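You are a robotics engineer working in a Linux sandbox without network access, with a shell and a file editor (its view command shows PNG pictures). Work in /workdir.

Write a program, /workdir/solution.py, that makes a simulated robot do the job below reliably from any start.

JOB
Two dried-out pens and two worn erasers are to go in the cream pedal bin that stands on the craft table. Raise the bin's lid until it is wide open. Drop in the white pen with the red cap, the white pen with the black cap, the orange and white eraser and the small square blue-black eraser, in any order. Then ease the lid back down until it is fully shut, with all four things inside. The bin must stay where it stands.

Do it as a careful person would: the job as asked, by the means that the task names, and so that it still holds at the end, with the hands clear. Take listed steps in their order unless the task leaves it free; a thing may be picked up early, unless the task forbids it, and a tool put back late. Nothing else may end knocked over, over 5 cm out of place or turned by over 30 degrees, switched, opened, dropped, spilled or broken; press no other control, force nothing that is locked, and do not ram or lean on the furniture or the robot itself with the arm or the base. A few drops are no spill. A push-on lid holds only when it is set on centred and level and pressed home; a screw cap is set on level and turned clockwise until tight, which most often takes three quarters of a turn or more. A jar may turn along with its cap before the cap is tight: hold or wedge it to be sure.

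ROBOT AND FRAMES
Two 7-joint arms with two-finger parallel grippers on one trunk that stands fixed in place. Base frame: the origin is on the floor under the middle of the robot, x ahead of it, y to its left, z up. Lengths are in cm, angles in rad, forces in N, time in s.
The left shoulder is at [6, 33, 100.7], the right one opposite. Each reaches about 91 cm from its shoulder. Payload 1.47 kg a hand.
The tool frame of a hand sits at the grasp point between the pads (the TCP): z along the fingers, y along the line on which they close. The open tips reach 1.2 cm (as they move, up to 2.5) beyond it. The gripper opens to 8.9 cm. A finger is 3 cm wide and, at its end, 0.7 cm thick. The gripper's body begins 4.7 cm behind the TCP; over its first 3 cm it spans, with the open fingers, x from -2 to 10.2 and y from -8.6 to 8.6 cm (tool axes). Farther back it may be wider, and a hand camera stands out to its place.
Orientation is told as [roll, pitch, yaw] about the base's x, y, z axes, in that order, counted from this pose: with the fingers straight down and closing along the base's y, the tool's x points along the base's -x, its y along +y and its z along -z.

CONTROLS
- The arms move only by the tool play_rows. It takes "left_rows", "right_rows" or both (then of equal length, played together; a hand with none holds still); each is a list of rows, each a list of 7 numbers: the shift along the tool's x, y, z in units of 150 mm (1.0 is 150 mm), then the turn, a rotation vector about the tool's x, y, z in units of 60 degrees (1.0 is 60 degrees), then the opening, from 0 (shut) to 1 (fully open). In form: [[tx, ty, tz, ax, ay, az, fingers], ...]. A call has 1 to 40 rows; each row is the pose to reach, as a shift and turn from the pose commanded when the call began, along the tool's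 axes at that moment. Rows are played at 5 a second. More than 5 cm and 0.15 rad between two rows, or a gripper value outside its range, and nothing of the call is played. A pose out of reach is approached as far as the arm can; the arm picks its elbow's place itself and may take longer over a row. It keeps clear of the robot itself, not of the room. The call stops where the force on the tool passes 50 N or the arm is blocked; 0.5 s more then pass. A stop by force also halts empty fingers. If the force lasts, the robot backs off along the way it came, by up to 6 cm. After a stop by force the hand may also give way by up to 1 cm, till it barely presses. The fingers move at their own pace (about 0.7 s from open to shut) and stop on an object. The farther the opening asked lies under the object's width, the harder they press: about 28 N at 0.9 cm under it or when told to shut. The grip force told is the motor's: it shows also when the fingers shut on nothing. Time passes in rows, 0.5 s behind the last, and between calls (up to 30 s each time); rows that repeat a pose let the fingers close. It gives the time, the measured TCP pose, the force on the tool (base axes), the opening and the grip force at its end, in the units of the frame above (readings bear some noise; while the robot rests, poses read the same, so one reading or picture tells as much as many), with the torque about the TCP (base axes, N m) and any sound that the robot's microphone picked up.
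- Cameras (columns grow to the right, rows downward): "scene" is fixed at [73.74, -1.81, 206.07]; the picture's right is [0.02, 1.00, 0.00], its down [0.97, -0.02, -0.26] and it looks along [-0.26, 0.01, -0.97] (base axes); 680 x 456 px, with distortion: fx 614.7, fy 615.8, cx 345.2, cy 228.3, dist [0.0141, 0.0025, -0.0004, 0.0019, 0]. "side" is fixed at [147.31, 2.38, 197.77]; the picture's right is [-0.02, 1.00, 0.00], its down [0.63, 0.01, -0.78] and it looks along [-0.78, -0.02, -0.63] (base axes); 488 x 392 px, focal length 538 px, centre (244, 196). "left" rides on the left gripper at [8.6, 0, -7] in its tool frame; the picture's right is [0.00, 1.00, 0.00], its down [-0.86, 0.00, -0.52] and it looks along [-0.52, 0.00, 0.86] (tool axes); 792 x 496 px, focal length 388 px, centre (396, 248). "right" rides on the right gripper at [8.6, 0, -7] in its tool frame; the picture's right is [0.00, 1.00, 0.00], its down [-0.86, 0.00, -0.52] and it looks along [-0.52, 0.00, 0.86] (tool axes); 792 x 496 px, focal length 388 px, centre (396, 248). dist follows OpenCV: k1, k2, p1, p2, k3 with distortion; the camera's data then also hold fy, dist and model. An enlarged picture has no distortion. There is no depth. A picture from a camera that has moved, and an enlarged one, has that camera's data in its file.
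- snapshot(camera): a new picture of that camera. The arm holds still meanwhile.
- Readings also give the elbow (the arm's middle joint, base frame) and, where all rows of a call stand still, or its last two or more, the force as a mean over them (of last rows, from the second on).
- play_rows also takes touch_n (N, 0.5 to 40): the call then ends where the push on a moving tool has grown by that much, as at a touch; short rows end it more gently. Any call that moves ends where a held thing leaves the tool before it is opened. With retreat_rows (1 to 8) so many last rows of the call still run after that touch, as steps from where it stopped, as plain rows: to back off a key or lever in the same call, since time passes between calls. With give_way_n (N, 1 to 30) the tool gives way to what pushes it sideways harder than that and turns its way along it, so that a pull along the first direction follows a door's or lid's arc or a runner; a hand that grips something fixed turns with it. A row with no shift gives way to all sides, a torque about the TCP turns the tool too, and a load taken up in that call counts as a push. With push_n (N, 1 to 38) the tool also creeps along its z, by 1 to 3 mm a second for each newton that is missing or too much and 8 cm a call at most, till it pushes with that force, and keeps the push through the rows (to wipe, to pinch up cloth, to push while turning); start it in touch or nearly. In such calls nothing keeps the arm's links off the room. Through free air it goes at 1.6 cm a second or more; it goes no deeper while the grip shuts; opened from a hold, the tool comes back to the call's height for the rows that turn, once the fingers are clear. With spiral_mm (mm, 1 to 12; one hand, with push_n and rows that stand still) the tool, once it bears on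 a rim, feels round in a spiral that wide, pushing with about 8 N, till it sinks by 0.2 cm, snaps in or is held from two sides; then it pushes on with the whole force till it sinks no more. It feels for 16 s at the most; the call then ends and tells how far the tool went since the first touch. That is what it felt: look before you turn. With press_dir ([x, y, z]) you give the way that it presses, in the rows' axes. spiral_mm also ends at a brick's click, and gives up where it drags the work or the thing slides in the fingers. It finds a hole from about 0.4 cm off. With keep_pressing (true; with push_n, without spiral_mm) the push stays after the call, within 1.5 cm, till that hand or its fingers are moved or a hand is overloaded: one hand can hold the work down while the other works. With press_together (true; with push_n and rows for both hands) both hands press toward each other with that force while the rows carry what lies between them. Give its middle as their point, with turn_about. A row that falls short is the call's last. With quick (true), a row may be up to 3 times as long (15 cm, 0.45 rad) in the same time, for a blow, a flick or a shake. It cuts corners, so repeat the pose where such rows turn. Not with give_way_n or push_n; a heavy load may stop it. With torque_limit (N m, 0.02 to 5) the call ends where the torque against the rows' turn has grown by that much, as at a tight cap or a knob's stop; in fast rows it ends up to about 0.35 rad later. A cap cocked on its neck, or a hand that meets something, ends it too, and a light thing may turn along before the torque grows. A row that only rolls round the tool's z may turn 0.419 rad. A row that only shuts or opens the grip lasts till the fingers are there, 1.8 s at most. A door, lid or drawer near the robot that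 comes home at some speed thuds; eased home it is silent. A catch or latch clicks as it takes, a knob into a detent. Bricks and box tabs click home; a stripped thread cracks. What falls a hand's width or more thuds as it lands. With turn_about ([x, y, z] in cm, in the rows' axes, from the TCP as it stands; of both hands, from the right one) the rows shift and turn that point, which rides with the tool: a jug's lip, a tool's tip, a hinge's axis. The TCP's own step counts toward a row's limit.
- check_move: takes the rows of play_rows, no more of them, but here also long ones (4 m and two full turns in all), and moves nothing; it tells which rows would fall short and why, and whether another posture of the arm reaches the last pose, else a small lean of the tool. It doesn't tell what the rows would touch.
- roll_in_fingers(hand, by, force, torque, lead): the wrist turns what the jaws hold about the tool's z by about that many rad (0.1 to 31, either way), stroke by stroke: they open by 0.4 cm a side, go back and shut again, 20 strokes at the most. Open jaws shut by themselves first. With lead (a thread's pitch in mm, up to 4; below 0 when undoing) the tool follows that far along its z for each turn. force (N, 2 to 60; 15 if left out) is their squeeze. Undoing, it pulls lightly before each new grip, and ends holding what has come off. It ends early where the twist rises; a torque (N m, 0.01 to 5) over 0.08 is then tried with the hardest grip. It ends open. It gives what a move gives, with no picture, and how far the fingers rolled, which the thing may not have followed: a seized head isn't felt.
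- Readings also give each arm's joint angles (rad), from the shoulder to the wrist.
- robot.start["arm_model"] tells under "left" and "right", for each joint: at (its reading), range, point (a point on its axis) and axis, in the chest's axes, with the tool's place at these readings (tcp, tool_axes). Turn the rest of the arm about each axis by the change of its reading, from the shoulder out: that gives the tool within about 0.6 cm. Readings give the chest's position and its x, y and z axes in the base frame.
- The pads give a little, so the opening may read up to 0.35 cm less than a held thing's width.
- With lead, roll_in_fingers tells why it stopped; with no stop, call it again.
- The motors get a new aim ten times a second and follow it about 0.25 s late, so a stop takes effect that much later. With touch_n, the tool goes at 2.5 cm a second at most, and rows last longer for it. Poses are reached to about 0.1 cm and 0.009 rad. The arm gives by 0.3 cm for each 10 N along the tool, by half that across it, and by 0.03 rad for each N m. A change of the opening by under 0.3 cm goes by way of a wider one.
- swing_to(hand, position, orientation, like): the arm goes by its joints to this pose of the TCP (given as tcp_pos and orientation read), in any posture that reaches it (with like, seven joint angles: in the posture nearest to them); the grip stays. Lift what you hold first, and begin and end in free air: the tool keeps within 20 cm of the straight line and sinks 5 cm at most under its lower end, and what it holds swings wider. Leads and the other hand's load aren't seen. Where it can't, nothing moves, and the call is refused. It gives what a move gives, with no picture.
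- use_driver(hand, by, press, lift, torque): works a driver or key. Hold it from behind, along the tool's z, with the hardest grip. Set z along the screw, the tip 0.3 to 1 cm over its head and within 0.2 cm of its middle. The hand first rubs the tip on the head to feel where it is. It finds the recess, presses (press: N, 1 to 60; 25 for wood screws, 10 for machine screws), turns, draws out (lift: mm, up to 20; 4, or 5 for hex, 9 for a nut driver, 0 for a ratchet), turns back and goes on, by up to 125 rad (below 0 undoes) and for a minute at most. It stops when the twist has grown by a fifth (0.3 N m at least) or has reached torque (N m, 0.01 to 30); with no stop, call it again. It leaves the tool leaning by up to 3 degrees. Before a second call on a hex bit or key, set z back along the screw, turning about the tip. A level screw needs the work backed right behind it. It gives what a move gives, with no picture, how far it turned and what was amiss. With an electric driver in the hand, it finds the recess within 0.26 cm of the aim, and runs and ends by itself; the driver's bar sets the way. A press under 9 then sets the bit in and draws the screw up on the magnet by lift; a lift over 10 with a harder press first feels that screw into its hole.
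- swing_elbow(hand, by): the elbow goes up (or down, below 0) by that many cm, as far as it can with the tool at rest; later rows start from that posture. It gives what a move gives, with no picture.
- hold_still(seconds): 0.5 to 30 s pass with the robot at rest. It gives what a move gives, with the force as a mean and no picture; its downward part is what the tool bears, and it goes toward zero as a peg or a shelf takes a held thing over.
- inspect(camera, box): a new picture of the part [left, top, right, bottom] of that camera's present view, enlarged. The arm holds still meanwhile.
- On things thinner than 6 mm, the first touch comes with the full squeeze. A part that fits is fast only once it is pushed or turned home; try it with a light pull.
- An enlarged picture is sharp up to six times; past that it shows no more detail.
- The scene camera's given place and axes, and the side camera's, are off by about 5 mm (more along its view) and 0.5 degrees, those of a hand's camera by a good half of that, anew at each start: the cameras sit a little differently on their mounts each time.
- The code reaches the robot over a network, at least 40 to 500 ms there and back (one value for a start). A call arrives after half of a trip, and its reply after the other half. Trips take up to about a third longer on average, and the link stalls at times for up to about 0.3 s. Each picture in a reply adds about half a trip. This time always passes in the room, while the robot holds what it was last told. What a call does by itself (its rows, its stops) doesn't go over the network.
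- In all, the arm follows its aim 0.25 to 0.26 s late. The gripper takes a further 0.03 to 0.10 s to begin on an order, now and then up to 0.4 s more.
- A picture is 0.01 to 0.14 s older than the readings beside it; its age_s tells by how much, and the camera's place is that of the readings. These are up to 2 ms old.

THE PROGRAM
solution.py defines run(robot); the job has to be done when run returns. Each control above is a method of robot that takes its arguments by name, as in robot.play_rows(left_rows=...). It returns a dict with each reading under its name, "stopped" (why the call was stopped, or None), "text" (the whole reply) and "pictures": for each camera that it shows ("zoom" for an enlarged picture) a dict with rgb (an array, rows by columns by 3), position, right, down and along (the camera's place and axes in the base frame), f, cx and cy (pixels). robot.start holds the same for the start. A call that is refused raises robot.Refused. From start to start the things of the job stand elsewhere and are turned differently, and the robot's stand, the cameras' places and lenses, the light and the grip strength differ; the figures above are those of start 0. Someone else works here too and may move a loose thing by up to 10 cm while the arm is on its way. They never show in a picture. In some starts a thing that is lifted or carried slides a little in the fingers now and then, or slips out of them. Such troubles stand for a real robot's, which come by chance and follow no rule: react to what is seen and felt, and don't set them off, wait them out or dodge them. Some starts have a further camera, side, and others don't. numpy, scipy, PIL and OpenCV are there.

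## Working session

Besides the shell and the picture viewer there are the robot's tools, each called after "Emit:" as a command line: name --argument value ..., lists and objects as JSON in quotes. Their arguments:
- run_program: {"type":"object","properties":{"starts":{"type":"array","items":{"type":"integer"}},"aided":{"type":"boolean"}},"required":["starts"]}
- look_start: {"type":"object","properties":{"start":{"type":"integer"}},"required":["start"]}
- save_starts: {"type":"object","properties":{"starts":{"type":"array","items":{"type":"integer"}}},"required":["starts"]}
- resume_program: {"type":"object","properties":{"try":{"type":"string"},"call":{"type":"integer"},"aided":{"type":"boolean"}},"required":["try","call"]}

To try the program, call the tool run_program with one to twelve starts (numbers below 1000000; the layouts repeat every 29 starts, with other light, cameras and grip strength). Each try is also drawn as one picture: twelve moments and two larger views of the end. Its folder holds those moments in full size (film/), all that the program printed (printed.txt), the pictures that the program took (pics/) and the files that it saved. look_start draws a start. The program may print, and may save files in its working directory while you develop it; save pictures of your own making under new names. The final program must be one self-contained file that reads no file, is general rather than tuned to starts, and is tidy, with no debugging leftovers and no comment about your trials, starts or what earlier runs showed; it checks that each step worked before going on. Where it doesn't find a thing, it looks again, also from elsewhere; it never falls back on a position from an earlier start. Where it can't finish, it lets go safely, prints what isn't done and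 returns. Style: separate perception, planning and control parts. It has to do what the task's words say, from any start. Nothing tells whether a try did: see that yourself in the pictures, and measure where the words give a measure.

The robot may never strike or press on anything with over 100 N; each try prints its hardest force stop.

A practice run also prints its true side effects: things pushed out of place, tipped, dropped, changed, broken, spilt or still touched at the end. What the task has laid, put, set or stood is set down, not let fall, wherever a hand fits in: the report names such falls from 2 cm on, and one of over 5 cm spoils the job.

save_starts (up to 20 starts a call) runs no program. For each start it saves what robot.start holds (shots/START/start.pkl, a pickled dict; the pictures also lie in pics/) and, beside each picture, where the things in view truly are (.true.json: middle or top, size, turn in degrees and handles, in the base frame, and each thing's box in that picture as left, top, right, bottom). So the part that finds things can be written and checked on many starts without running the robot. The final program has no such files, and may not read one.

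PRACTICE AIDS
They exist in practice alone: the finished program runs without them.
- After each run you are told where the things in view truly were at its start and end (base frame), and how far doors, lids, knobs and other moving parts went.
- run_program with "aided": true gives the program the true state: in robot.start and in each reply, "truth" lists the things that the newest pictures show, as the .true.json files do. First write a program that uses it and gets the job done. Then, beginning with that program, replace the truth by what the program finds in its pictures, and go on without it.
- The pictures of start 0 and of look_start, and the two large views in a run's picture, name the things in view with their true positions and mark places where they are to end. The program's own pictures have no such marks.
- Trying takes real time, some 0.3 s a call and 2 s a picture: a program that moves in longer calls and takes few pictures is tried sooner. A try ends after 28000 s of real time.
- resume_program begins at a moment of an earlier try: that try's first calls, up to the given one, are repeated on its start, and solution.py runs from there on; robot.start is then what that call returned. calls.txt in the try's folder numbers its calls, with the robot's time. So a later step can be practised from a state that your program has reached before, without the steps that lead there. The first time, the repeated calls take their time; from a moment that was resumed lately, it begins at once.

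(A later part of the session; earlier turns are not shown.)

```bash
cd /workdir && cat src/c_kin.py src/d_plan.py
```

```text
# ======================================================================================
# Planning: arm kinematics, clearances, free paths, and plans for the lid and the things
# ======================================================================================

NO_SPHERES = np.zeros((0, 4))


class Arm:
    """Kinematics of one arm and a hull of spheres round it, for many postures at once."""

    def __init__(self, start, hand):
        model = start["arm_model"][hand]
        chest, chest_axes = np.array(start["chest position"]), np.array(start["chest axes"]).T
        self.hand = hand
        self.rest = np.array(model["at"])
        self.low, self.high = np.array(model["range"]).T
        self.points = np.array(model["point"]) @ chest_axes.T + chest
        self.axes = unit(model["axis"]) @ chest_axes.T
        self.tcp = chest_axes @ np.array(model["tcp"]) + chest
        self.tool = Rotation.from_matrix(chest_axes @ np.array(model["tool_axes"]).T).as_matrix()
        self.cross = np.array([np.cross(np.eye(3), axis) for axis in self.axes])
        self.link, self.centres, self.radii = self._link_spheres()

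    def _link_spheres(self):
        """For each sphere: the joint that carries it, its centre at rest and its radius."""
        shoulder, _, upper, elbow, wrist, _, flange = self.points
        mirror = 1 if self.hand == "right" else -1
        shoulder_side, elbow_side, wrist_side = mirror * self.axes[1], -mirror * self.axes[3], mirror * self.axes[5]
        fore = self.axes[4] * np.sign(self.axes[4] @ (wrist - elbow))
        along, z = unit(upper - shoulder), self.tool[:, 2]
        spheres = [(0, shoulder - h * UP, 6.6) for h in (7, 14, 21)]
        spheres += [(0, shoulder, 7.0),
                    (1, shoulder + 7 * shoulder_side, 6.2),
                    (1, shoulder + 7 * shoulder_side + 7 * along, 6.2),
                    (1, shoulder + 5 * shoulder_side + 13 * along, 6.2),
                    (1, shoulder + 15 * along, 5.8),
                    (2, shoulder + 22 * along, 5.8),
                    (2, elbow, 6.3),
                    (3, elbow + 6.5 * elbow_side, 5.8),
                    (3, wrist - 29.5 * fore + 6.5 * elbow_side + (elbow - wrist + 34.25 * fore) / 2, 5.8),
                    (3, wrist - 25 * fore + 5 * elbow_side, 5.8),
                    (3, wrist - 23 * fore, 5.2),
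                    (3, wrist - 17 * fore, 5.0),
                    (4, wrist - 12 * fore - 1.5 * wrist_side, 5.4),
                    (4, wrist - 6 * fore - 5.5 * wrist_side, 5.0),
                    (4, wrist - 5.5 * wrist_side, 5.0),
                    (5, wrist, 5.4),
                    (5, flange - 11.5 * z, 5.0),
                    (5, flange - 7 * z, 4.7),
                    (5, flange - 3 * z, 4.6)]
        link, centres, radii = zip(*spheres)
        return np.array(link), np.array(centres), np.array(radii)

    def _chain(self, q):
        """Rotation and shift of every link from its place at rest: (7, N, 3, 3), (7, N, 3)."""
        change = np.atleast_2d(q) - self.rest
        rotation, shift = np.eye(3), np.zeros(3)
        rotations, shifts = [], []
        for point, cross, angle in zip(self.points, self.cross, change.T[:, :, None, None]):
            on_axis = rotation @ point + shift
            rotation = rotation @ (np.eye(3) + np.sin(angle) * cross + (1 - np.cos(angle)) * (cross @ cross))
            shift = on_axis - rotation @ point
            rotations.append(rotation)
            shifts.append(shift)
        return np.array(rotations), np.array(shifts)

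    def pose(self, q):
        """TCP positions (N, 3) and tool axes (N, 3, 3)."""
        rotations, shifts = self._chain(q)
        return rotations[6] @ self.tcp + shifts[6], rotations[6] @ self.tool

    def jacobian(self, q):
        """The pose, and its Jacobian (N, 6, 7) in m and rad."""
        rotations, shifts = self._chain(q)
        tcp = rotations[6] @ self.tcp + shifts[6]
        points = (rotations @ self.points[:, None, :, None])[..., 0] + shifts
        axes = (rotations @ self.axes[:, None, :, None])[..., 0]
        columns = np.concatenate([np.cross(axes, tcp - points) / 100, axes], -1)
        return tcp, rotations[6] @ self.tool, columns.transpose(1, 2, 0)

    def solve(self, q, position, axes, steps=40, margin=None):
        """Least joint motion from the postures q to the poses; with `margin`, within the ranges."""
        q = np.array(np.atleast_2d(q), float)
        for step in range(steps + 1):
            tcp, tool, jacobian = self.jacobian(q)
            error = np.hstack([(position - tcp) / 100, turn_vector(axes @ tool.transpose(0, 2, 1))])
            reached = np.abs(error).max(1) < 5e-4
            if step == steps or reached.all():
                return q, reached
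            across = jacobian.transpose(0, 2, 1)
            change = (across @ np.linalg.solve(jacobian @ across + 1e-4 * np.eye(6), error[..., None]))[..., 0]
            q += change / np.maximum(1, np.abs(change).max(1, keepdims=True) / 0.4)
            if margin is not None:
                q = np.clip(q, self.low + margin, self.high - margin)

    def range_left(self, q):
        return np.minimum(q - self.low, self.high - q).min(-1)

    def agility(self, q):
        """Zero where the arm is stretched or otherwise cannot move the tool every way."""
        jacobian = self.jacobian(q)[2]
        return np.sqrt(np.abs(np.linalg.eigvalsh(jacobian @ jacobian.transpose(0, 2, 1))[:, 0]))

    def elbow(self, q):
        """The elbow's height, and how far that is under the top of its circle round the arm's line."""
        rotations, shifts = self._chain(q)
        elbow, wrist = (rotations[i] @ self.points[i] + shifts[i] - self.points[0] for i in (3, 4))
        line = unit(wrist)
        spoke = elbow - line * (elbow * line).sum(1, keepdims=True)
        top = np.linalg.norm(spoke, axis=1) * np.linalg.norm(line[:, :2], axis=1)
        return elbow[:, 2] + self.points[0, 2], top - spoke[:, 2]

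    def spheres(self, q, hand):
        """Centres (N, S, 3) and radii (S) of the links' spheres, followed by those of `hand`."""
        rotations, shifts = self._chain(q)
        link = np.r_[self.link, np.full(len(hand), 6)]
        rest = np.vstack([self.centres, self.tcp + hand[:, :3] @ self.tool.T])
        centres = np.empty((rotations.shape[1], len(link), 3))
        for joint in range(7):
            on = link == joint
            centres[:, on] = rest[on] @ rotations[joint].transpose(0, 2, 1) + shifts[joint][:, None]
        return centres, np.r_[self.radii, hand[:, 3]]

    def hull(self, q, opening):
        """Rows of x, y, z, radius round the arm and its hand in one posture."""
        centres, radii = self.spheres(q, hand_spheres(opening))
        return np.column_stack([centres[0], radii])

    def apart(self, q, other):
        """How far the links lie apart at the most, in these postures and the others."""
        one, two = (self.spheres(postures, NO_SPHERES)[0] for postures in (q, other))
        return np.linalg.norm(one - two, axis=-1).max(1)

    def turned_out(self, angles):
        """The rest posture, turned outward at the shoulder by each of these angles."""
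        return self.rest + np.outer(angles, np.sign(self.axes[0, 2] * self.points[0, 1]) * np.eye(7)[0])


def hand_spheres(opening, load=None, fingers=True):
    """Rows of x, y, z, radius in the tool's axes: the gripper, its camera and what it holds."""
    half, tip = opening / 2, tip_reach(opening)
    rows = [(0, 0, -14.0, 4.2), (8.9, 0, -7.8, 2.4), (5.5, 0, -10.8, 1.7), (-4.2, 0, -9.2, 1.9), (-4.2, 0, -11.2, 1.9)]
    for side in (-1, 1):
        rows += [(0, side * 1.8, -10.5, 3.6), (0, side * 2.0, -7.0, 2.8), (0, side * 3.8, -17.0, 2.0),
                 (0, side * (half * 0.7 + 3.4), tip - 8.0, 2.3), (0, side * (half + 1.3), tip - 5.3, 1.8)]
    if fingers:
        for side, x, (back, radius) in product((-1, 1), (-1, 1), ((0.45, 0.55), (1.8, 0.8), (3.3, 1.0))):
            rows.append((x * (FINGER_HALF_WIDTH - 0.7 * radius), side * (half + 0.7 * radius), tip - back, radius))
    return np.array(rows, float) if load is None else np.vstack([rows, load])


SAFE_Z = TABLE_Z + 17.0   # over all that stands on the table, except the bin
TABLE_FRONT = 22.0        # the table begins no nearer than this
SIDE_LIMIT = 72.0         # the arms stay this near to the robot's middle, clear of the walls
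MAST = np.array([-8.0, 0.0])
MAST_HEAD = np.array([-7.0, 0.0, 154.0])
RANGE_MARGIN = 0.12
TRAVEL_CLEARANCE = 2.5


def corner_distance(*excess):
    """Signed distance to a body, from how far a point lies outside each pair of its faces."""
    outside = np.sqrt(sum(np.maximum(e, 0) ** 2 for e in excess))
    return outside + np.minimum(np.maximum.reduce(excess), 0)


def box_distance(points, low, high):
    return corner_distance(*(np.maximum(a - points[..., i], points[..., i] - b)
                             for i, (a, b) in enumerate(zip(low, high))))


def bin_distance(bin_, points):
    """Distance to the bin's wall, pedal, lid and tab."""
    local = (points - bin_.foot) @ bin_.axes
    radius = np.hypot(local[..., 0], local[..., 1])
    wall = corner_distance(np.abs(radius - BIN_RADIUS + 0.6) - 0.6, points[..., 2] - RIM_Z)
    pedal = box_distance(local, (BIN_RADIUS - 1, -PEDAL_HALF_WIDTH, 0),
                         (PEDAL_END, PEDAL_HALF_WIDTH, PEDAL_Z - TABLE_Z))
    local = (points - bin_.hinge) @ bin_.lid_axes() - [BIN_RADIUS, 0, 0]
    beyond, height = np.hypot(local[..., 0], local[..., 1]) - BIN_RADIUS, local[..., 2]
    lid = np.maximum(corner_distance(beyond, np.abs(height - LID_HEIGHT / 2) - LID_HEIGHT / 2),
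                     (beyond + height - 1.5) / np.sqrt(2))
    tab = box_distance(local, (BIN_RADIUS - 1, -TAB_HALF_WIDTH, -0.1), (TAB_END, TAB_HALF_WIDTH, 0.5))
    return np.minimum.reduce([wall, pedal, lid, tab])


def sphere_gaps(centres, radii, others, other_radii):
    """Gaps (N, S, T) between the spheres (N, S, 3) and the spheres (T, 3) or (N, T, 3)."""
    squares = ((centres ** 2).sum(-1)[..., None] + (others ** 2).sum(-1)[..., None, :]
               - 2 * centres @ np.swapaxes(others, -1, -2))
    return np.sqrt(np.maximum(squares, 0)) - radii[:, None] - other_radii


@dataclass(frozen=True)
class Space:
    """What one arm has to keep clear of, and the shape of its hand meanwhile."""
    arm: Arm
    bin: Bin
    other_arm: np.ndarray         # as from Arm.hull
    hand: np.ndarray              # as from hand_spheres
    hand_floor: float = SAFE_Z    # the hand stays above this height

    def clearance(self, q):
        """Least gap to anything, for each posture."""
        centres, radii = self.arm.spheres(q, self.hand)
        link = np.r_[self.arm.link, np.full(len(self.hand), 6)]
        own = [sphere_gaps(centres[:, far], radii[far], centres[:, near], radii[near]).min((1, 2))
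               for far, near in ((link >= 4, link <= 1), (link == 6, (link == 2) | (link == 3)))]
        centres, radii, link = centres[:, link > 0], radii[link > 0], link[link > 0]
        floor = np.select([link == 6, link == 5], [self.hand_floor, min(SAFE_Z, self.hand_floor + 14)], SAFE_Z)
        gaps = np.minimum.reduce([
            bin_distance(self.bin, centres),
            corner_distance(TABLE_FRONT - centres[..., 0], centres[..., 2] - floor) + TRAVEL_CLEARANCE,
            centres[..., 2] - np.minimum(floor, TABLE_Z + 6.0) + TRAVEL_CLEARANCE,
            SIDE_LIMIT - np.abs(centres[..., 1]) + TRAVEL_CLEARANCE,
            np.linalg.norm(centres[..., :2] - MAST, axis=-1) - 5.0,
            np.linalg.norm(centres - MAST_HEAD, axis=-1) - 12.0]) - radii
        other = sphere_gaps(centres, radii, self.other_arm[:, :3], self.other_arm[:, 3]).min((1, 2), initial=np.inf) - 1.0
        return np.minimum.reduce([gaps.min(1), other, own[0] + 0.5, own[1] + 1.5])


def posture_cost(arm, q, now):
    """Prefers little joint motion, and postures with the elbow high and room left in every joint."""
    weights = np.array([1.0, 1.5, 1.0, 1.0, 0.7, 0.7, 0.4])
    return (np.linalg.norm((q - now) * weights, axis=-1) + 6 * np.maximum(0, 0.45 - arm.range_left(q))
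            + 0.1 * np.maximum(0, arm.elbow(q)[1] - 4.0))


def postures_for(arm, now, positions, axes, rng, tries):
    """Postures that reach the poses, from varied first guesses, and the index of each one's pose."""
    index = np.repeat(np.arange(len(positions)), tries)
    spread = np.tile(np.linspace(0.0, 1.4, tries), len(positions))[:, None]
    guesses = np.where(rng.random((len(index), 1)) < 0.5, now, arm.rest)
    guesses = guesses + spread * rng.normal(size=guesses.shape)
    guesses[:, 6] = rng.uniform(-2.5, 2.5, len(index))
    margin = RANGE_MARGIN + 0.1
    guesses = np.clip(guesses, arm.low + margin, arm.high - margin)
    q, reached = arm.solve(guesses, positions[index], axes[index], steps=30, margin=margin)
    return q[reached], index[reached]


def track(arm, q, positions, axes):
    """One step of a row move as the arm would make it; also whether it goes well."""
    after, reached = arm.solve(q, positions, axes, steps=4)
    return after, reached & (np.abs(after - q).max(1) < 0.35) & (arm.range_left(after) > RANGE_MARGIN)


def joint_line(start, goal, step=0.04):
    count = int(np.abs(goal - start).max() / step) + 2
    return np.linspace(start, goal, count)


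def plan_travel(space, start, goal, rng, keep=None):
    """Closely spaced postures on a clear way from start to goal, or None. `keep` vets postures too."""
    corners = plan_corners(space, start, goal, rng, keep)
    return corners and list(np.vstack([joint_line(a, b)[1:] for a, b in zip(corners, corners[1:])]))


def plan_corners(space, start, goal, rng, keep):
    """Corners of a clear path by the joints, found by growing a random tree from either end."""
    arm, ends = space.arm, np.array([start, goal])
    gap_at_ends, agility_at_ends = space.clearance(ends), arm.agility(ends)

    def free(a, b):
        line = joint_line(a, b)
        from_ends = np.linalg.norm(line[:, None] - ends, axis=-1)
        gap = np.minimum(TRAVEL_CLEARANCE, (gap_at_ends - 0.3 + 2.0 * from_ends).min(1))
        agility = np.minimum(0.05, (0.7 * agility_at_ends + 0.02 * from_ends).min(1))
        return ((arm.agility(line) >= agility).all() and (space.clearance(line) >= gap).all()
                and (keep is None or keep(line).all()))

    if free(start, goal):
        return [start, goal]
    trees = [([start], [None]), ([goal], [None])]
    for attempt in range(900):
        (nodes, parents), (far_nodes, far_parents) = trees[attempt % 2], trees[1 - attempt % 2]
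        aim = start + rng.random() * (goal - start) + rng.normal(size=7) * (0.3 + attempt / 600)
        aim = np.clip(aim, arm.low + RANGE_MARGIN, arm.high - RANGE_MARGIN)
        near = int(np.linalg.norm(np.array(nodes) - aim, axis=1).argmin())
        step = aim - nodes[near]
        new = nodes[near] + step * min(1.0, rng.uniform(0.2, 1.0) / np.linalg.norm(step))
        if not free(nodes[near], new):
            continue
        nodes.append(new)
        parents.append(near)
        meet = int(np.linalg.norm(np.array(far_nodes) - new, axis=1).argmin())
        if free(new, far_nodes[meet]):
            path = branch(nodes, parents, len(nodes) - 1)[::-1] + branch(far_nodes, far_parents, meet)
            return shorten(path if attempt % 2 == 0 else path[::-1], free, rng)
    return None


def branch(nodes, parents, index):
    """The nodes from this one back to the tree's root."""
    path = []
    while index is not None:
        path.append(nodes[index])
        index = parents[index]
    return path


def shorten(path, free, rng):
    """Drops needless corners and draws the others toward the straight way."""
    for _ in range(40):
        if len(path) == 2:
            break
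        i = rng.integers(1, len(path) - 1)
        before, after = path[i - 1], path[i + 1]
        drawn = path[i] + rng.uniform(0.2, 0.7) * ((before + after) / 2 - path[i]) * (rng.random(7) < 0.6)
        if free(before, after):
            del path[i]
        elif free(before, drawn) and free(drawn, after):
            path[i] = drawn
    return path


def stretch_by_rows(space, q, path):
    """How many postures of the path the arm can follow by its tool poses alone.

    The arm places its elbow itself, so it strays from the path and has to be set right at times."""
    arm, path, followed = space.arm, np.array(path), []
    for position, axes in zip(*arm.pose(path)):
        q, _ = arm.solve(q, position, axes, steps=4)
        followed.append(q[0])
    followed = np.array(followed)
    sound = ((arm.apart(followed, path) < 7.0) & (np.abs(followed - path).max(1) < 0.8)
             & (arm.range_left(followed) > np.minimum(RANGE_MARGIN, arm.range_left(path)) - 0.06)
             & (space.clearance(followed) > np.minimum(1.5, space.clearance(path) - 0.8)))
    return len(path) if sound.all() else int(sound.argmin())


# ---- The lid ---------------------------------------------------------------------------
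# The fingers are set loosely round the tab, as a fork: they guide the lid but cannot drag the
# bin. A fork's shape is (azimuth, slant): how far round from the tab's front the hand comes,
# with the side as its sign, and how far it points out of the lid's plane.

FORK_PLAY = 0.9           # of the tab between the fingers
FORK_SPARE = 1.5          # more opening while the fingers come and go
FORK_BITE = 2.2           # how far the fingers reach past the tab's side edge
FORK_LID_GAP = 0.7        # between the fingers and the lid's edge
FORK_BACK_OFF = 7.0       # from the tab, where the hand comes and goes
LID_STATIONS = ([(LID_OPEN, FORK_BACK_OFF), (LID_OPEN, FORK_BACK_OFF / 2)]
                + [(angle, 0.0) for angle in np.linspace(LID_OPEN, 0, 19)]
                + [(0.0, FORK_BACK_OFF / 2), (0.0, FORK_BACK_OFF)])
NO_WAY = 100.0


def usable_shapes(shapes, side):
    """The nearest shapes from this side in which both fingers have a good hold of the tab."""
    azimuth = np.clip(shapes[:, 0] * side, np.radians(25), np.radians(118))
    most = np.interp(azimuth, np.radians([50, 70, 85]), np.radians([0, 15, 42]))
    return np.column_stack([azimuth * side, np.clip(shapes[:, 1], -most, most)])


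def fork_opening(slant):
    return (FORK_BITE * np.tan(np.abs(slant)) + TAB_THICKNESS + FORK_PLAY) / np.cos(slant)


def fork_poses(bin_, shapes, angle, back=0.0):
    """Tool poses of forks (N, 2) round the tab at this angle of the lid, or drawn `back` from it."""
    azimuth, slant = np.atleast_2d(shapes).T
    side, opening = np.sign(azimuth)[:, None], fork_opening(slant)
    level = -heading(azimuth)
    outward = side * heading(azimuth - np.pi / 2)
    z = level * np.cos(slant)[:, None] + UP * np.sin(slant)[:, None]
    lead = (opening / 2 * np.sin(np.abs(slant)))[:, None]
    tips = lead * level + np.column_stack([0 * slant, (TAB_HALF_WIDTH - FORK_BITE) * np.sin(azimuth),
                                           TAB_RISE + FORK_BITE / 2 * np.tan(slant)])
    ahead = lead + FINGER_THICKNESS * np.sin(np.abs(slant))[:, None]
    inner_edge = ((tips + ahead * level - FINGER_HALF_WIDTH * outward)[:, None]
                  - np.linspace(0, 8, 17)[:, None] * level[:, None])
    clear = np.sqrt((BIN_RADIUS + FORK_LID_GAP) ** 2 - inner_edge[..., 1] ** 2)
    tips[:, 0] += (clear - inner_edge[..., 0]).max(1) + BIN_RADIUS + 0.2 * back
    lid = bin_.lid_axes(angle)
    positions = bin_.hinge + (tips - (tip_reach(opening)[:, None] + back) * z) @ lid.T
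    return positions, lid @ np.stack([outward, np.cross(z, outward), z], -1)


@dataclass(frozen=True)
class LidPlan:
    cost: float
    hand: str
    shut_shape: np.ndarray
    open_shape: np.ndarray
    posture: np.ndarray   # beside the tab, before the fingers go round it

    def shape(self, angle):
        return self.shut_shape + np.clip(angle / LID_OPEN, 0, 1) * (self.open_shape - self.shut_shape)

    def pose(self, bin_, angle, back=0.0):
        positions, axes = fork_poses(bin_, self.shape(angle), angle, back)
        return positions[0], axes[0]

    def opening(self, angle):
        return float(fork_opening(self.shape(angle)[1]))


def rate_lid_ways(space, now, raising, at_top, shut_shapes, open_shapes):
    """Follows each way down the arc. Gives its cost and the posture that it begins in."""
    arm, hand = space.arm, hand_spheres(3.0, fingers=False)
    q, alive = at_top.copy(), np.arange(len(at_top))
    cost, worst = np.zeros(len(q)), np.full((len(q), 3), np.inf)
    for passed, (angle, back) in enumerate(LID_STATIONS):
        shapes = shut_shapes[alive] + angle / LID_OPEN * (open_shapes[alive] - shut_shapes[alive])
        here, good = track(arm, q[alive], *fork_poses(space.bin, shapes, angle, back))
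        gap = replace(space, bin=replace(space.bin, lid=angle), hand=hand).clearance(here)
        q[alive] = here
        worst[alive] = np.minimum(worst[alive], np.column_stack([gap, arm.range_left(here), arm.agility(here)]))
        good &= (worst[alive, 0] > 0.4) & (worst[alive, 2] > 0.025)
        cost[alive[~good]] = NO_WAY + 3 * (len(LID_STATIONS) - passed)
        alive = alive[good]
        if not len(alive):
            break
    first = q if raising else at_top
    cost += (0.3 * posture_cost(arm, first, now) + 5 * shut_shapes[:, 1] ** 2 + 4 * open_shapes[:, 1] ** 2
             + np.abs(open_shapes - shut_shapes).sum(1) + np.maximum(0, [1.3, 0.4, 0.07] - worst) @ [4, 10, 60])
    return cost, first


def plan_lid(space, now, raising, rng):
    """Ways for this arm to guide the lid through its whole arc, the best first.

    Random ways are rated, and the best ones are varied and rated again for a few rounds."""
    arm, plans = space.arm, []

    def random_shapes(side):
        return usable_shapes(rng.normal([1.55, 0.0], [0.45, 0.4], (len(side), 2))
                             * np.column_stack([side, np.ones(len(side))]), side)

    shapes = random_shapes(np.repeat([-1, 1], 200))
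    q, index = postures_for(arm, now, *fork_poses(space.bin, shapes, *LID_STATIONS[0]), rng, tries=5)
    if not len(q):
        return []
    draws = rng.integers(len(q), size=1200)
    q, open_shapes = q[draws], shapes[index[draws]]
    shut_shapes = random_shapes(np.sign(open_shapes[:, 0]))
    for _ in range(7):
        cost, first = rate_lid_ways(space, now, raising, q, shut_shapes, open_shapes)
        order = np.argsort(cost)[:40]
        plans += [LidPlan(cost[i], arm.hand, shut_shapes[i], open_shapes[i], first[i])
                  for i in order if cost[i] < NO_WAY]
        if cost.min() < 1.5:
            break
        parents = np.repeat(order, 8)
        spread = np.tile(np.linspace(0, 1, 8), len(order))[:, None]
        side = np.sign(open_shapes[parents, 0])
        shut_shapes = usable_shapes(shut_shapes[parents] + 0.25 * spread * rng.normal(size=(len(side), 2)), side)
        open_shapes = usable_shapes(open_shapes[parents] + 0.12 * spread * rng.normal(size=(len(side), 2)), side)
        q, _ = arm.solve(q[parents] + 0.35 * spread * rng.normal(size=(len(side), 7)),
                         *fork_poses(space.bin, open_shapes, *LID_STATIONS[0]), steps=15, margin=RANGE_MARGIN + 0.1)
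    return sorted(plans, key=lambda plan: plan.cost)


def lid_way_is_clear(space, q, plan, raising):
    """Whether the arm can follow the plan from the posture that it has really come to."""
    arm, hand = space.arm, hand_spheres(3.0, fingers=False)
    for angle, back in LID_STATIONS[::-1] if raising else LID_STATIONS:
        q, reached = arm.solve(q, *plan.pose(space.bin, angle, back), steps=6)
        gap = replace(space, bin=replace(space.bin, lid=angle), hand=hand).clearance(q)
        if not (reached & (gap > 0.0) & (arm.range_left(q) > 0.04)).all():
            return False
    return True
```

```bash
cd /workdir && cat src/e_plan2.py src/f_ctl.py
```

```text
# ---- Picking and dropping --------------------------------------------------------------

GRASP_SPARE = 2.4         # the fingers come down this much wider than the thing
TIP_HEIGHT = 0.15         # of the lowest finger corner over the table
LOOK_BACK = 9.0           # from the grasp, where the hand takes its last look
FEEL_BACK = 6.0           # from the grasp, where the hand begins to feel its way
DROP_BACK = 9.0           # from the drop, where the hand comes and goes


@dataclass(frozen=True)
class Grasp:
    """A way to take a thing, told relative to the thing so that it can follow a new sighting."""
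    width: float
    shift: np.ndarray     # of the TCP from the table under the thing's middle, in the thing's axes
    axes: np.ndarray      # of the tool, in the thing's axes
    cost: float

    @property
    def opening(self):
        return min(FULL_OPENING, self.width + GRASP_SPARE)

    @property
    def entry_back(self):
        """How far back along the fingers the hand is over everything on the table."""
        return (SAFE_Z - TABLE_Z + 1.0) / -self.axes[2, 2]

    def holds(self, kind, opening):
        """Whether the fingers stand as far apart as they do on this thing, flat or on its edge."""
        return min(kind.width, kind.height) - 0.5 < opening < self.width + 0.6

    def pose(self, thing, back=0.0):
        spin = turn(UP * thing.yaw)
        return [thing.x, thing.y, TABLE_Z] + spin @ (self.shift - back * self.axes[:, 2]), spin @ self.axes

    def load(self, thing):
        """The thing's spheres in the tool's axes."""
        position, axes = self.pose(thing)
        spheres = thing.spheres()
        return np.column_stack([(spheres[:, :3] - position) @ axes, spheres[:, 3]])


def grasps_of(kind):
    """Upright and leaning grasps across the thing, or along it where the fingers open that far."""
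    sides = [(0.0, max(kind.width, kind.height), 0.0)]
    if not kind.is_pen:
        sides.append((np.pi / 2, kind.length, 0.3 * (kind.length - kind.width)))
    shifts = (0.0, -2.5, 2.5) if kind.is_pen else (0.0,)
    rolls = (0.0, -0.18, 0.18) if kind.is_pen else (0.0, -0.1, 0.1)
    grasps = []
    for (spin, width, extra), flip, pitch, roll, along in product(
            sides, (0.0, np.pi), np.radians([0, -12, 12, -25, 25, -38, 38]), rolls, shifts):
        if roll and width > 3.0:
            continue
        axes = turn(UP * (spin + flip)) @ FINGERS_DOWN @ turn([0, pitch, 0]) @ turn([roll, 0, 0])
        reach = tip_reach(max(width - 0.3, 1.8))
        corners = np.array(list(product((-FINGER_HALF_WIDTH, FINGER_HALF_WIDTH),
                                        (-width / 2 - FINGER_THICKNESS, width / 2 + FINGER_THICKNESS), (reach,))))
        height = TIP_HEIGHT - (corners @ axes[2]).min()
        pad = np.array(list(product(np.linspace(-1.4, 1.4, 15), (0.0,), reach - np.linspace(0, 2, 11)))) @ axes.T
        touch = pad[pad[:, 2] + height < kind.height * 0.8].mean(0)
        shift = np.array([along - touch[0], -touch[1], height])
        grasps.append(Grasp(width, shift, axes, extra + 6 * pitch ** 2 + 25 * abs(roll) + 0.5 * abs(along)))
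    return grasps


def clutter_cost(grasp, thing):
    """How much the low parts of the hand would stand over other things."""
    position, axes = grasp.pose(thing)
    hand = hand_spheres(grasp.opening)
    centres = position + hand[:, :3] @ axes.T
    beside = np.linalg.norm(centres[:, None, :2] - thing.clutter, axis=-1).min(1, initial=np.inf) - hand[:, 3]
    weight = np.interp(centres[:, 2] - hand[:, 3] - TABLE_Z, [1.5, 3.0, 6.0, 10.0], [12.0, 5.0, 2.0, 0.0])
    return float((weight * np.clip(1.0 - beside, 0, 1.5)).max())


def rate_approach(space, q, grasps, thing, backs):
    """Follows the grasps through these distances (steps, N) from the thing; inf where that fails."""
    arm = space.arm
    positions, axes = (np.array(part) for part in zip(*(grasp.pose(thing) for grasp in grasps)))
    openings = np.array([grasp.opening for grasp in grasps])
    worst, sound = np.full((len(q), 3), np.inf), np.ones(len(q), bool)
    for back in backs:
        q, good = track(arm, q, positions - np.reshape(back, (-1, 1)) * axes[:, :, 2], axes)
        gap = np.empty(len(q))
        for opening in set(openings):
            low = replace(space, hand=hand_spheres(opening), hand_floor=TABLE_Z - 1.0)
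            gap[openings == opening] = low.clearance(q[openings == opening])
        worst = np.minimum(worst, np.column_stack([gap, arm.range_left(q), arm.agility(q)]))
        sound &= good
    cost = np.maximum(0, [2.0, 0.35, 0.06] - worst) @ [4, 10, 60]
    return np.where(sound & (worst[:, 0] > 0.5) & (worst[:, 2] > 0.025), cost, np.inf)


def grasp_still_fits(space, q, grasp, planned, seen, back):
    """Whether a grasp that was planned for one sighting does for a newer one, from `back` on down."""
    return (seen.distance(planned) < 3.0 and abs(seen.yaw - planned.yaw) < 0.35
            and clutter_cost(grasp, seen) < clutter_cost(grasp, planned) + 5.0
            and np.isfinite(rate_approach(space, q[None], [grasp], seen, np.linspace(back, 0, 7))).all())


@dataclass(frozen=True)
class DropPlan:
    cost: float
    entry: np.ndarray     # TCP over the bin
    position: np.ndarray  # TCP in the bin's mouth
    axes: np.ndarray
    posture: np.ndarray   # at the entry


def plan_drop(space, now, load, rng):
    """Ways for this arm to hold its load well inside the bin's mouth, the best first."""
    count, arm, bin_ = 700, space.arm, space.bin
    toward = np.arctan2(*(bin_.foot - arm.points[0])[1::-1]) + rng.normal(0, 0.7, count)
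    lean = rng.uniform(0, 1.25, count)
    axes = (turn(heading(toward - np.pi / 2) * lean[:, None]) @ FINGERS_DOWN
            @ turn(UP * rng.uniform(-np.pi, np.pi, (count, 1))))
    height = rng.uniform(-7, 0, count) + 6 * np.maximum(0, lean - 0.6)
    middles = bin_.foot + UP * (RIM_Z - TABLE_Z + height[:, None]) + heading(bin_.yaw) * rng.uniform(0, 2.5, (count, 1))
    positions = middles - axes @ load[:, :3].mean(0)
    entries = positions + DROP_BACK * unit(UP - axes[:, :, 2])
    side_by_side = np.flatnonzero(np.abs(axes[:, 2, 1]) < 0.5)     # else the load may stay on the lower finger
    q, index = postures_for(arm, now, entries[side_by_side], axes[side_by_side], rng, tries=3)
    if not len(q):
        return []
    index, at_entry, worst, sound = side_by_side[index], q, np.full((len(q), 3), np.inf), np.ones(len(q), bool)
    for share in np.linspace(0, 1, 4):
        q, good = track(arm, q, entries[index] + share * (positions - entries)[index], axes[index])
        worst = np.minimum(worst, np.column_stack([space.clearance(q), arm.range_left(q), arm.agility(q)]))
        sound &= good
    cost = (0.6 * posture_cost(arm, at_entry, now) + 0.15 * (height[index] + 7) + lean[index] ** 2
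            + np.maximum(0, [3.0, 0.3, 0.05] - worst) @ [1.5, 10, 60])
    cost[~sound | (worst[:, 0] < 1.2) | (worst[:, 2] < 0.025)] = np.inf
    return [DropPlan(cost[i], entries[index[i]], positions[index[i]], axes[index[i]], at_entry[i])
            for i in np.argsort(cost)[:4] if np.isfinite(cost[i])]


@dataclass(frozen=True)
class PickPlan:
    cost: float
    hand: str
    grasp: Grasp
    posture: np.ndarray   # at the entry, over the thing
    drops: list


def plan_pick(space, now, thing, tried, rng):
    """Ways for this arm to take the thing and bring it into the bin. It shuns the tool axes in `tried`."""
    arm, grasps = space.arm, grasps_of(thing.kind)
    entries, axes = (np.array(part) for part in zip(*(grasp.pose(thing, grasp.entry_back) for grasp in grasps)))
    q, index = postures_for(arm, now, entries, axes, rng, tries=max(8, 900 // len(grasps)))
    if not len(q):
        return []
    own = np.array([grasp.cost + clutter_cost(grasp, thing) for grasp in grasps])
    own += sum(3.0 * (np.linalg.norm(turn_vector(axes @ old.T), axis=1) < 0.3) for old in tried)
    chosen = [grasps[i] for i in index]
    backs = np.linspace(1, 0, 7)[:, None] * [grasp.entry_back for grasp in chosen]
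    cost = rate_approach(space, q, chosen, thing, backs) + own[index] + 0.5 * posture_cost(arm, q, now)
    order = np.argsort(cost)[:np.isfinite(cost).sum()]
    plans = []
    for i in order[np.sort(np.unique(index[order], return_index=True)[1])[:6]]:
        load = chosen[i].load(thing)
        drops = plan_drop(replace(space, hand=hand_spheres(chosen[i].opening, load)), q[i], load, rng)
        if drops:
            plans.append(PickPlan(cost[i] + drops[0].cost, arm.hand, chosen[i], q[i], drops))
        if len(plans) == 2:
            break
    return plans


def over_table(arm, start, goal, front):
    """A test for postures on the way between these two: the hand doesn't swing out beyond the table."""
    ends = arm.pose([start, goal])[0]

    def test(q):
        tcp = arm.pose(q)[0]
        return ((tcp[:, 0] > min(front + 7.0, ends[:, 0].min() - 2.0))
                & (np.abs(tcp[:, 1]) < np.abs(ends[:, 1]).max() + 12.0))
    return test


# ---- Looking and parking ---------------------------------------------------------------

@dataclass(frozen=True)
class LookPlan:
    cost: float
    hand: str
    posture: np.ndarray


def plan_look(space, now, target, distance, around, rng):
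    """Postures in which the hand's camera faces the target past its fingers, steeply if it can.

    `around` is the direction from the target in which the camera should stand."""
    count, arm = 300, space.arm
    off, steep = rng.normal(0, 0.9, count), rng.uniform(0.6, 1.5, count)
    sights = -heading(around + off) * np.cos(steep)[:, None] - UP * np.sin(steep)[:, None]
    places = target - sights * distance * rng.uniform(0.85, 1.15, (count, 1))
    in_tool = tool_axes(turn([0, 0.12, 0]) @ HAND_CAMERA_ALONG, np.array([1.0, 0, 0]))
    axes = np.array([tool_axes(sight, rng.normal(size=3)) @ in_tool.T for sight in sights])
    q, index = postures_for(arm, now, places - axes @ HAND_CAMERA_PLACE, axes, rng, tries=2)
    if not len(q):
        return []
    on_line = places[index, None] + np.linspace(0.15, 0.9, 6)[:, None] * (target - places[index])[:, None]
    unseen = sphere_gaps(on_line, np.full(6, 3.0), *arm.spheres(q, NO_SPHERES)).min((1, 2)) < 0
    unseen |= bin_distance(space.bin, on_line).min(1) < 0.3
    cost = 0.5 * posture_cost(arm, q, now) + 1.5 * off[index] ** 2 + 10 * np.maximum(0, 1.2 - steep[index]) ** 2
    cost[unseen | (space.clearance(q) < 4.0) | (arm.agility(q) < 0.06)] = np.inf
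    return [LookPlan(cost[i], arm.hand, q[i]) for i in np.argsort(cost)[:4] if np.isfinite(cost[i])]


def survey_places(bin_, near):
    """Places to look at, round the bin and farther out on the table, those nearest to `near` first."""
    places = np.vstack([bin_.foot + 21.0 * ROUND[::8], grid([45.0, 72.0], [-46.0, 46.0], TABLE_Z).reshape(-1, 3)])
    return list(places[np.argsort(np.linalg.norm(places - near, axis=1))])


def parking_posture(arm, bin_):
    """The rest posture, turned outward till it is well clear of the open lid."""
    postures = arm.turned_out([0.35, 0.6, 0.85])
    gaps = Space(arm, replace(bin_, lid=LID_OPEN), NO_SPHERES, hand_spheres(FULL_OPENING)).clearance(postures)
    return postures[int(np.minimum(gaps, 5.0).argmax())]


# ======================================================================================
# Control: moving the arms, and the steps of the job
# ======================================================================================

ROW_SHIFT, ROW_TURN = 15.0, np.radians(60.0)
MOST_ROWS = 40
EMPTY_GRIP = 0.6          # fingers that shut farther than this hold nothing


class Driver:
    """Moves the arms to poses in the base frame and keeps the latest readings."""

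    def __init__(self, robot):
        self.robot = robot
        self.readings = dict(robot.start)
        self.arms = {hand: Arm(robot.start, hand) for hand in HANDS}
        self.aim = {hand: self.pose(hand) for hand in HANDS}
        self.asked_opening = dict.fromkeys(HANDS, FULL_OPENING)
        self.thuds = 0
        pictures = robot.start["pictures"]
        self.fixed_cameras = [camera for camera in ("side", "scene") if camera in pictures]
        self.camera_errors = {hand: camera_error(View(pictures[hand], NO_SPHERES), *self.pose(hand)) for hand in HANDS}
        self.first_views = [self._view(camera, pictures[camera]) for camera in (*self.fixed_cameras, *HANDS)]

    def pose(self, hand):
        axes = Rotation.from_euler("xyz", self.readings[hand + "_orientation"]).as_matrix() @ FINGERS_DOWN
        return np.array(self.readings[hand + "_tcp_pos"]), axes

    def joints(self, hand):
        return np.array(self.readings[hand + "_joint angles"])

    def opening(self, hand):
        return self.readings[hand + "_gripper_width"]

    def hull(self, hand):
        return self.arms[hand].hull(self.joints(hand), self.opening(hand))

    def _view(self, camera, picture):
        view = View(picture, np.vstack([self.hull(hand) for hand in HANDS]))
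        if camera in HANDS:
            view.position += self.pose(camera)[1] @ self.camera_errors[camera]
        return view

    def look(self, camera):
        return self._view(camera, self.robot.snapshot(camera=camera)["pictures"][camera])

    def _arrived(self, hand, reply, position, axes):
        """Takes in a move's reply, and tells whether the tool is where it was sent."""
        self.readings.update(reply)
        self.thuds += "thud" in reply["text"]
        now = self.pose(hand)
        arrived = (not reply["stopped"] and np.linalg.norm(now[0] - position) < 0.5
                   and np.linalg.norm(turn_vector(now[1].T @ axes)) < 0.035)
        self.aim[hand] = (position, axes) if arrived else now
        return arrived

    def play(self, hand, poses, openings=None, touch=None):
        """Plays one row for each pose. False where the move was stopped or fell short."""
        openings = np.broadcast_to(self.asked_opening[hand] if openings is None else openings, len(poses))
        options = {} if touch is None else {"touch_n": touch}
        for first in range(0, len(poses), MOST_ROWS):
            part = list(zip(poses, openings))[first:first + MOST_ROWS]
            origin, frame = self.aim[hand]
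            rows = [[*((position - origin) @ frame / ROW_SHIFT), *(turn_vector(frame.T @ axes) / ROW_TURN),
                     np.clip(opening / FULL_OPENING, 0, 1)] for (position, axes), opening in part]
            try:
                reply = self.robot.play_rows(**{hand + "_rows": np.array(rows).tolist()}, **options)
            except self.robot.Refused:
                return False
            self.asked_opening[hand] = part[-1][1]
            if not self._arrived(hand, reply, *part[-1][0]):
                return False
        return True

    def line(self, hand, position, axes, step=2.5, touch=None):
        """A straight move that starts and ends gently."""
        origin, frame = self.aim[hand]
        spin = turn_vector(frame.T @ axes)
        count = int(1.6 * max(np.linalg.norm(position - origin) / step, np.linalg.norm(spin) / 0.12)) + 1
        shares = (1 - np.cos(np.linspace(0, np.pi, count + 1)[1:])) / 2
        return self.play(hand, [(origin + s * (position - origin), frame @ turn(s * spin)) for s in shares], touch=touch)

    def grip(self, hand, opening, rows=2):
        return self.play(hand, [self.aim[hand]] * rows, opening)

    def glide(self, hand, postures):
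        """Leads the tool through the poses of these closely spaced postures, starting and ending gently."""
        arm, postures = self.arms[hand], np.vstack([self.joints(hand), postures])
        positions, axes = arm.pose(postures)
        rows = np.maximum(np.linalg.norm(np.diff(positions, axis=0), axis=1) / 4.0,
                          np.linalg.norm(turn_vector(axes[1:] @ axes[:-1].transpose(0, 2, 1)), axis=1) / 0.125)
        marks = np.r_[0, np.cumsum(rows + 0.05)]
        count = int(marks[-1]) + 3
        speeds = np.minimum(1.0, 0.35 * np.minimum(np.arange(count) + 1, count - np.arange(count)))
        stops = marks[-1] * np.cumsum(speeds) / speeds.sum()
        stations = np.column_stack([np.interp(stops, marks, joint) for joint in postures.T])
        return self.play(hand, list(zip(*arm.pose(stations))))

    def set_elbow(self, hand, posture):
        """Takes the arm toward this posture while the tool stays in place."""
        arm, aim = self.arms[hand], self.aim[hand]
        if np.abs(self.joints(hand) - posture).max() < 0.07:
            return
        heights, droops = arm.elbow([self.joints(hand), posture])
        try:
            if droops.max() > 2.0 and abs(heights[1] - heights[0]) > 0.8:
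                reply = self.robot.swing_elbow(hand=hand, by=float(heights[1] - heights[0]))
            else:
                reply = self.robot.swing_to(hand=hand, position=self.readings[hand + "_tcp_pos"],
                                            orientation=self.readings[hand + "_orientation"], like=posture.tolist())
                aim = self.pose(hand)
        except self.robot.Refused:
            return
        self._arrived(hand, reply, *aim)
```

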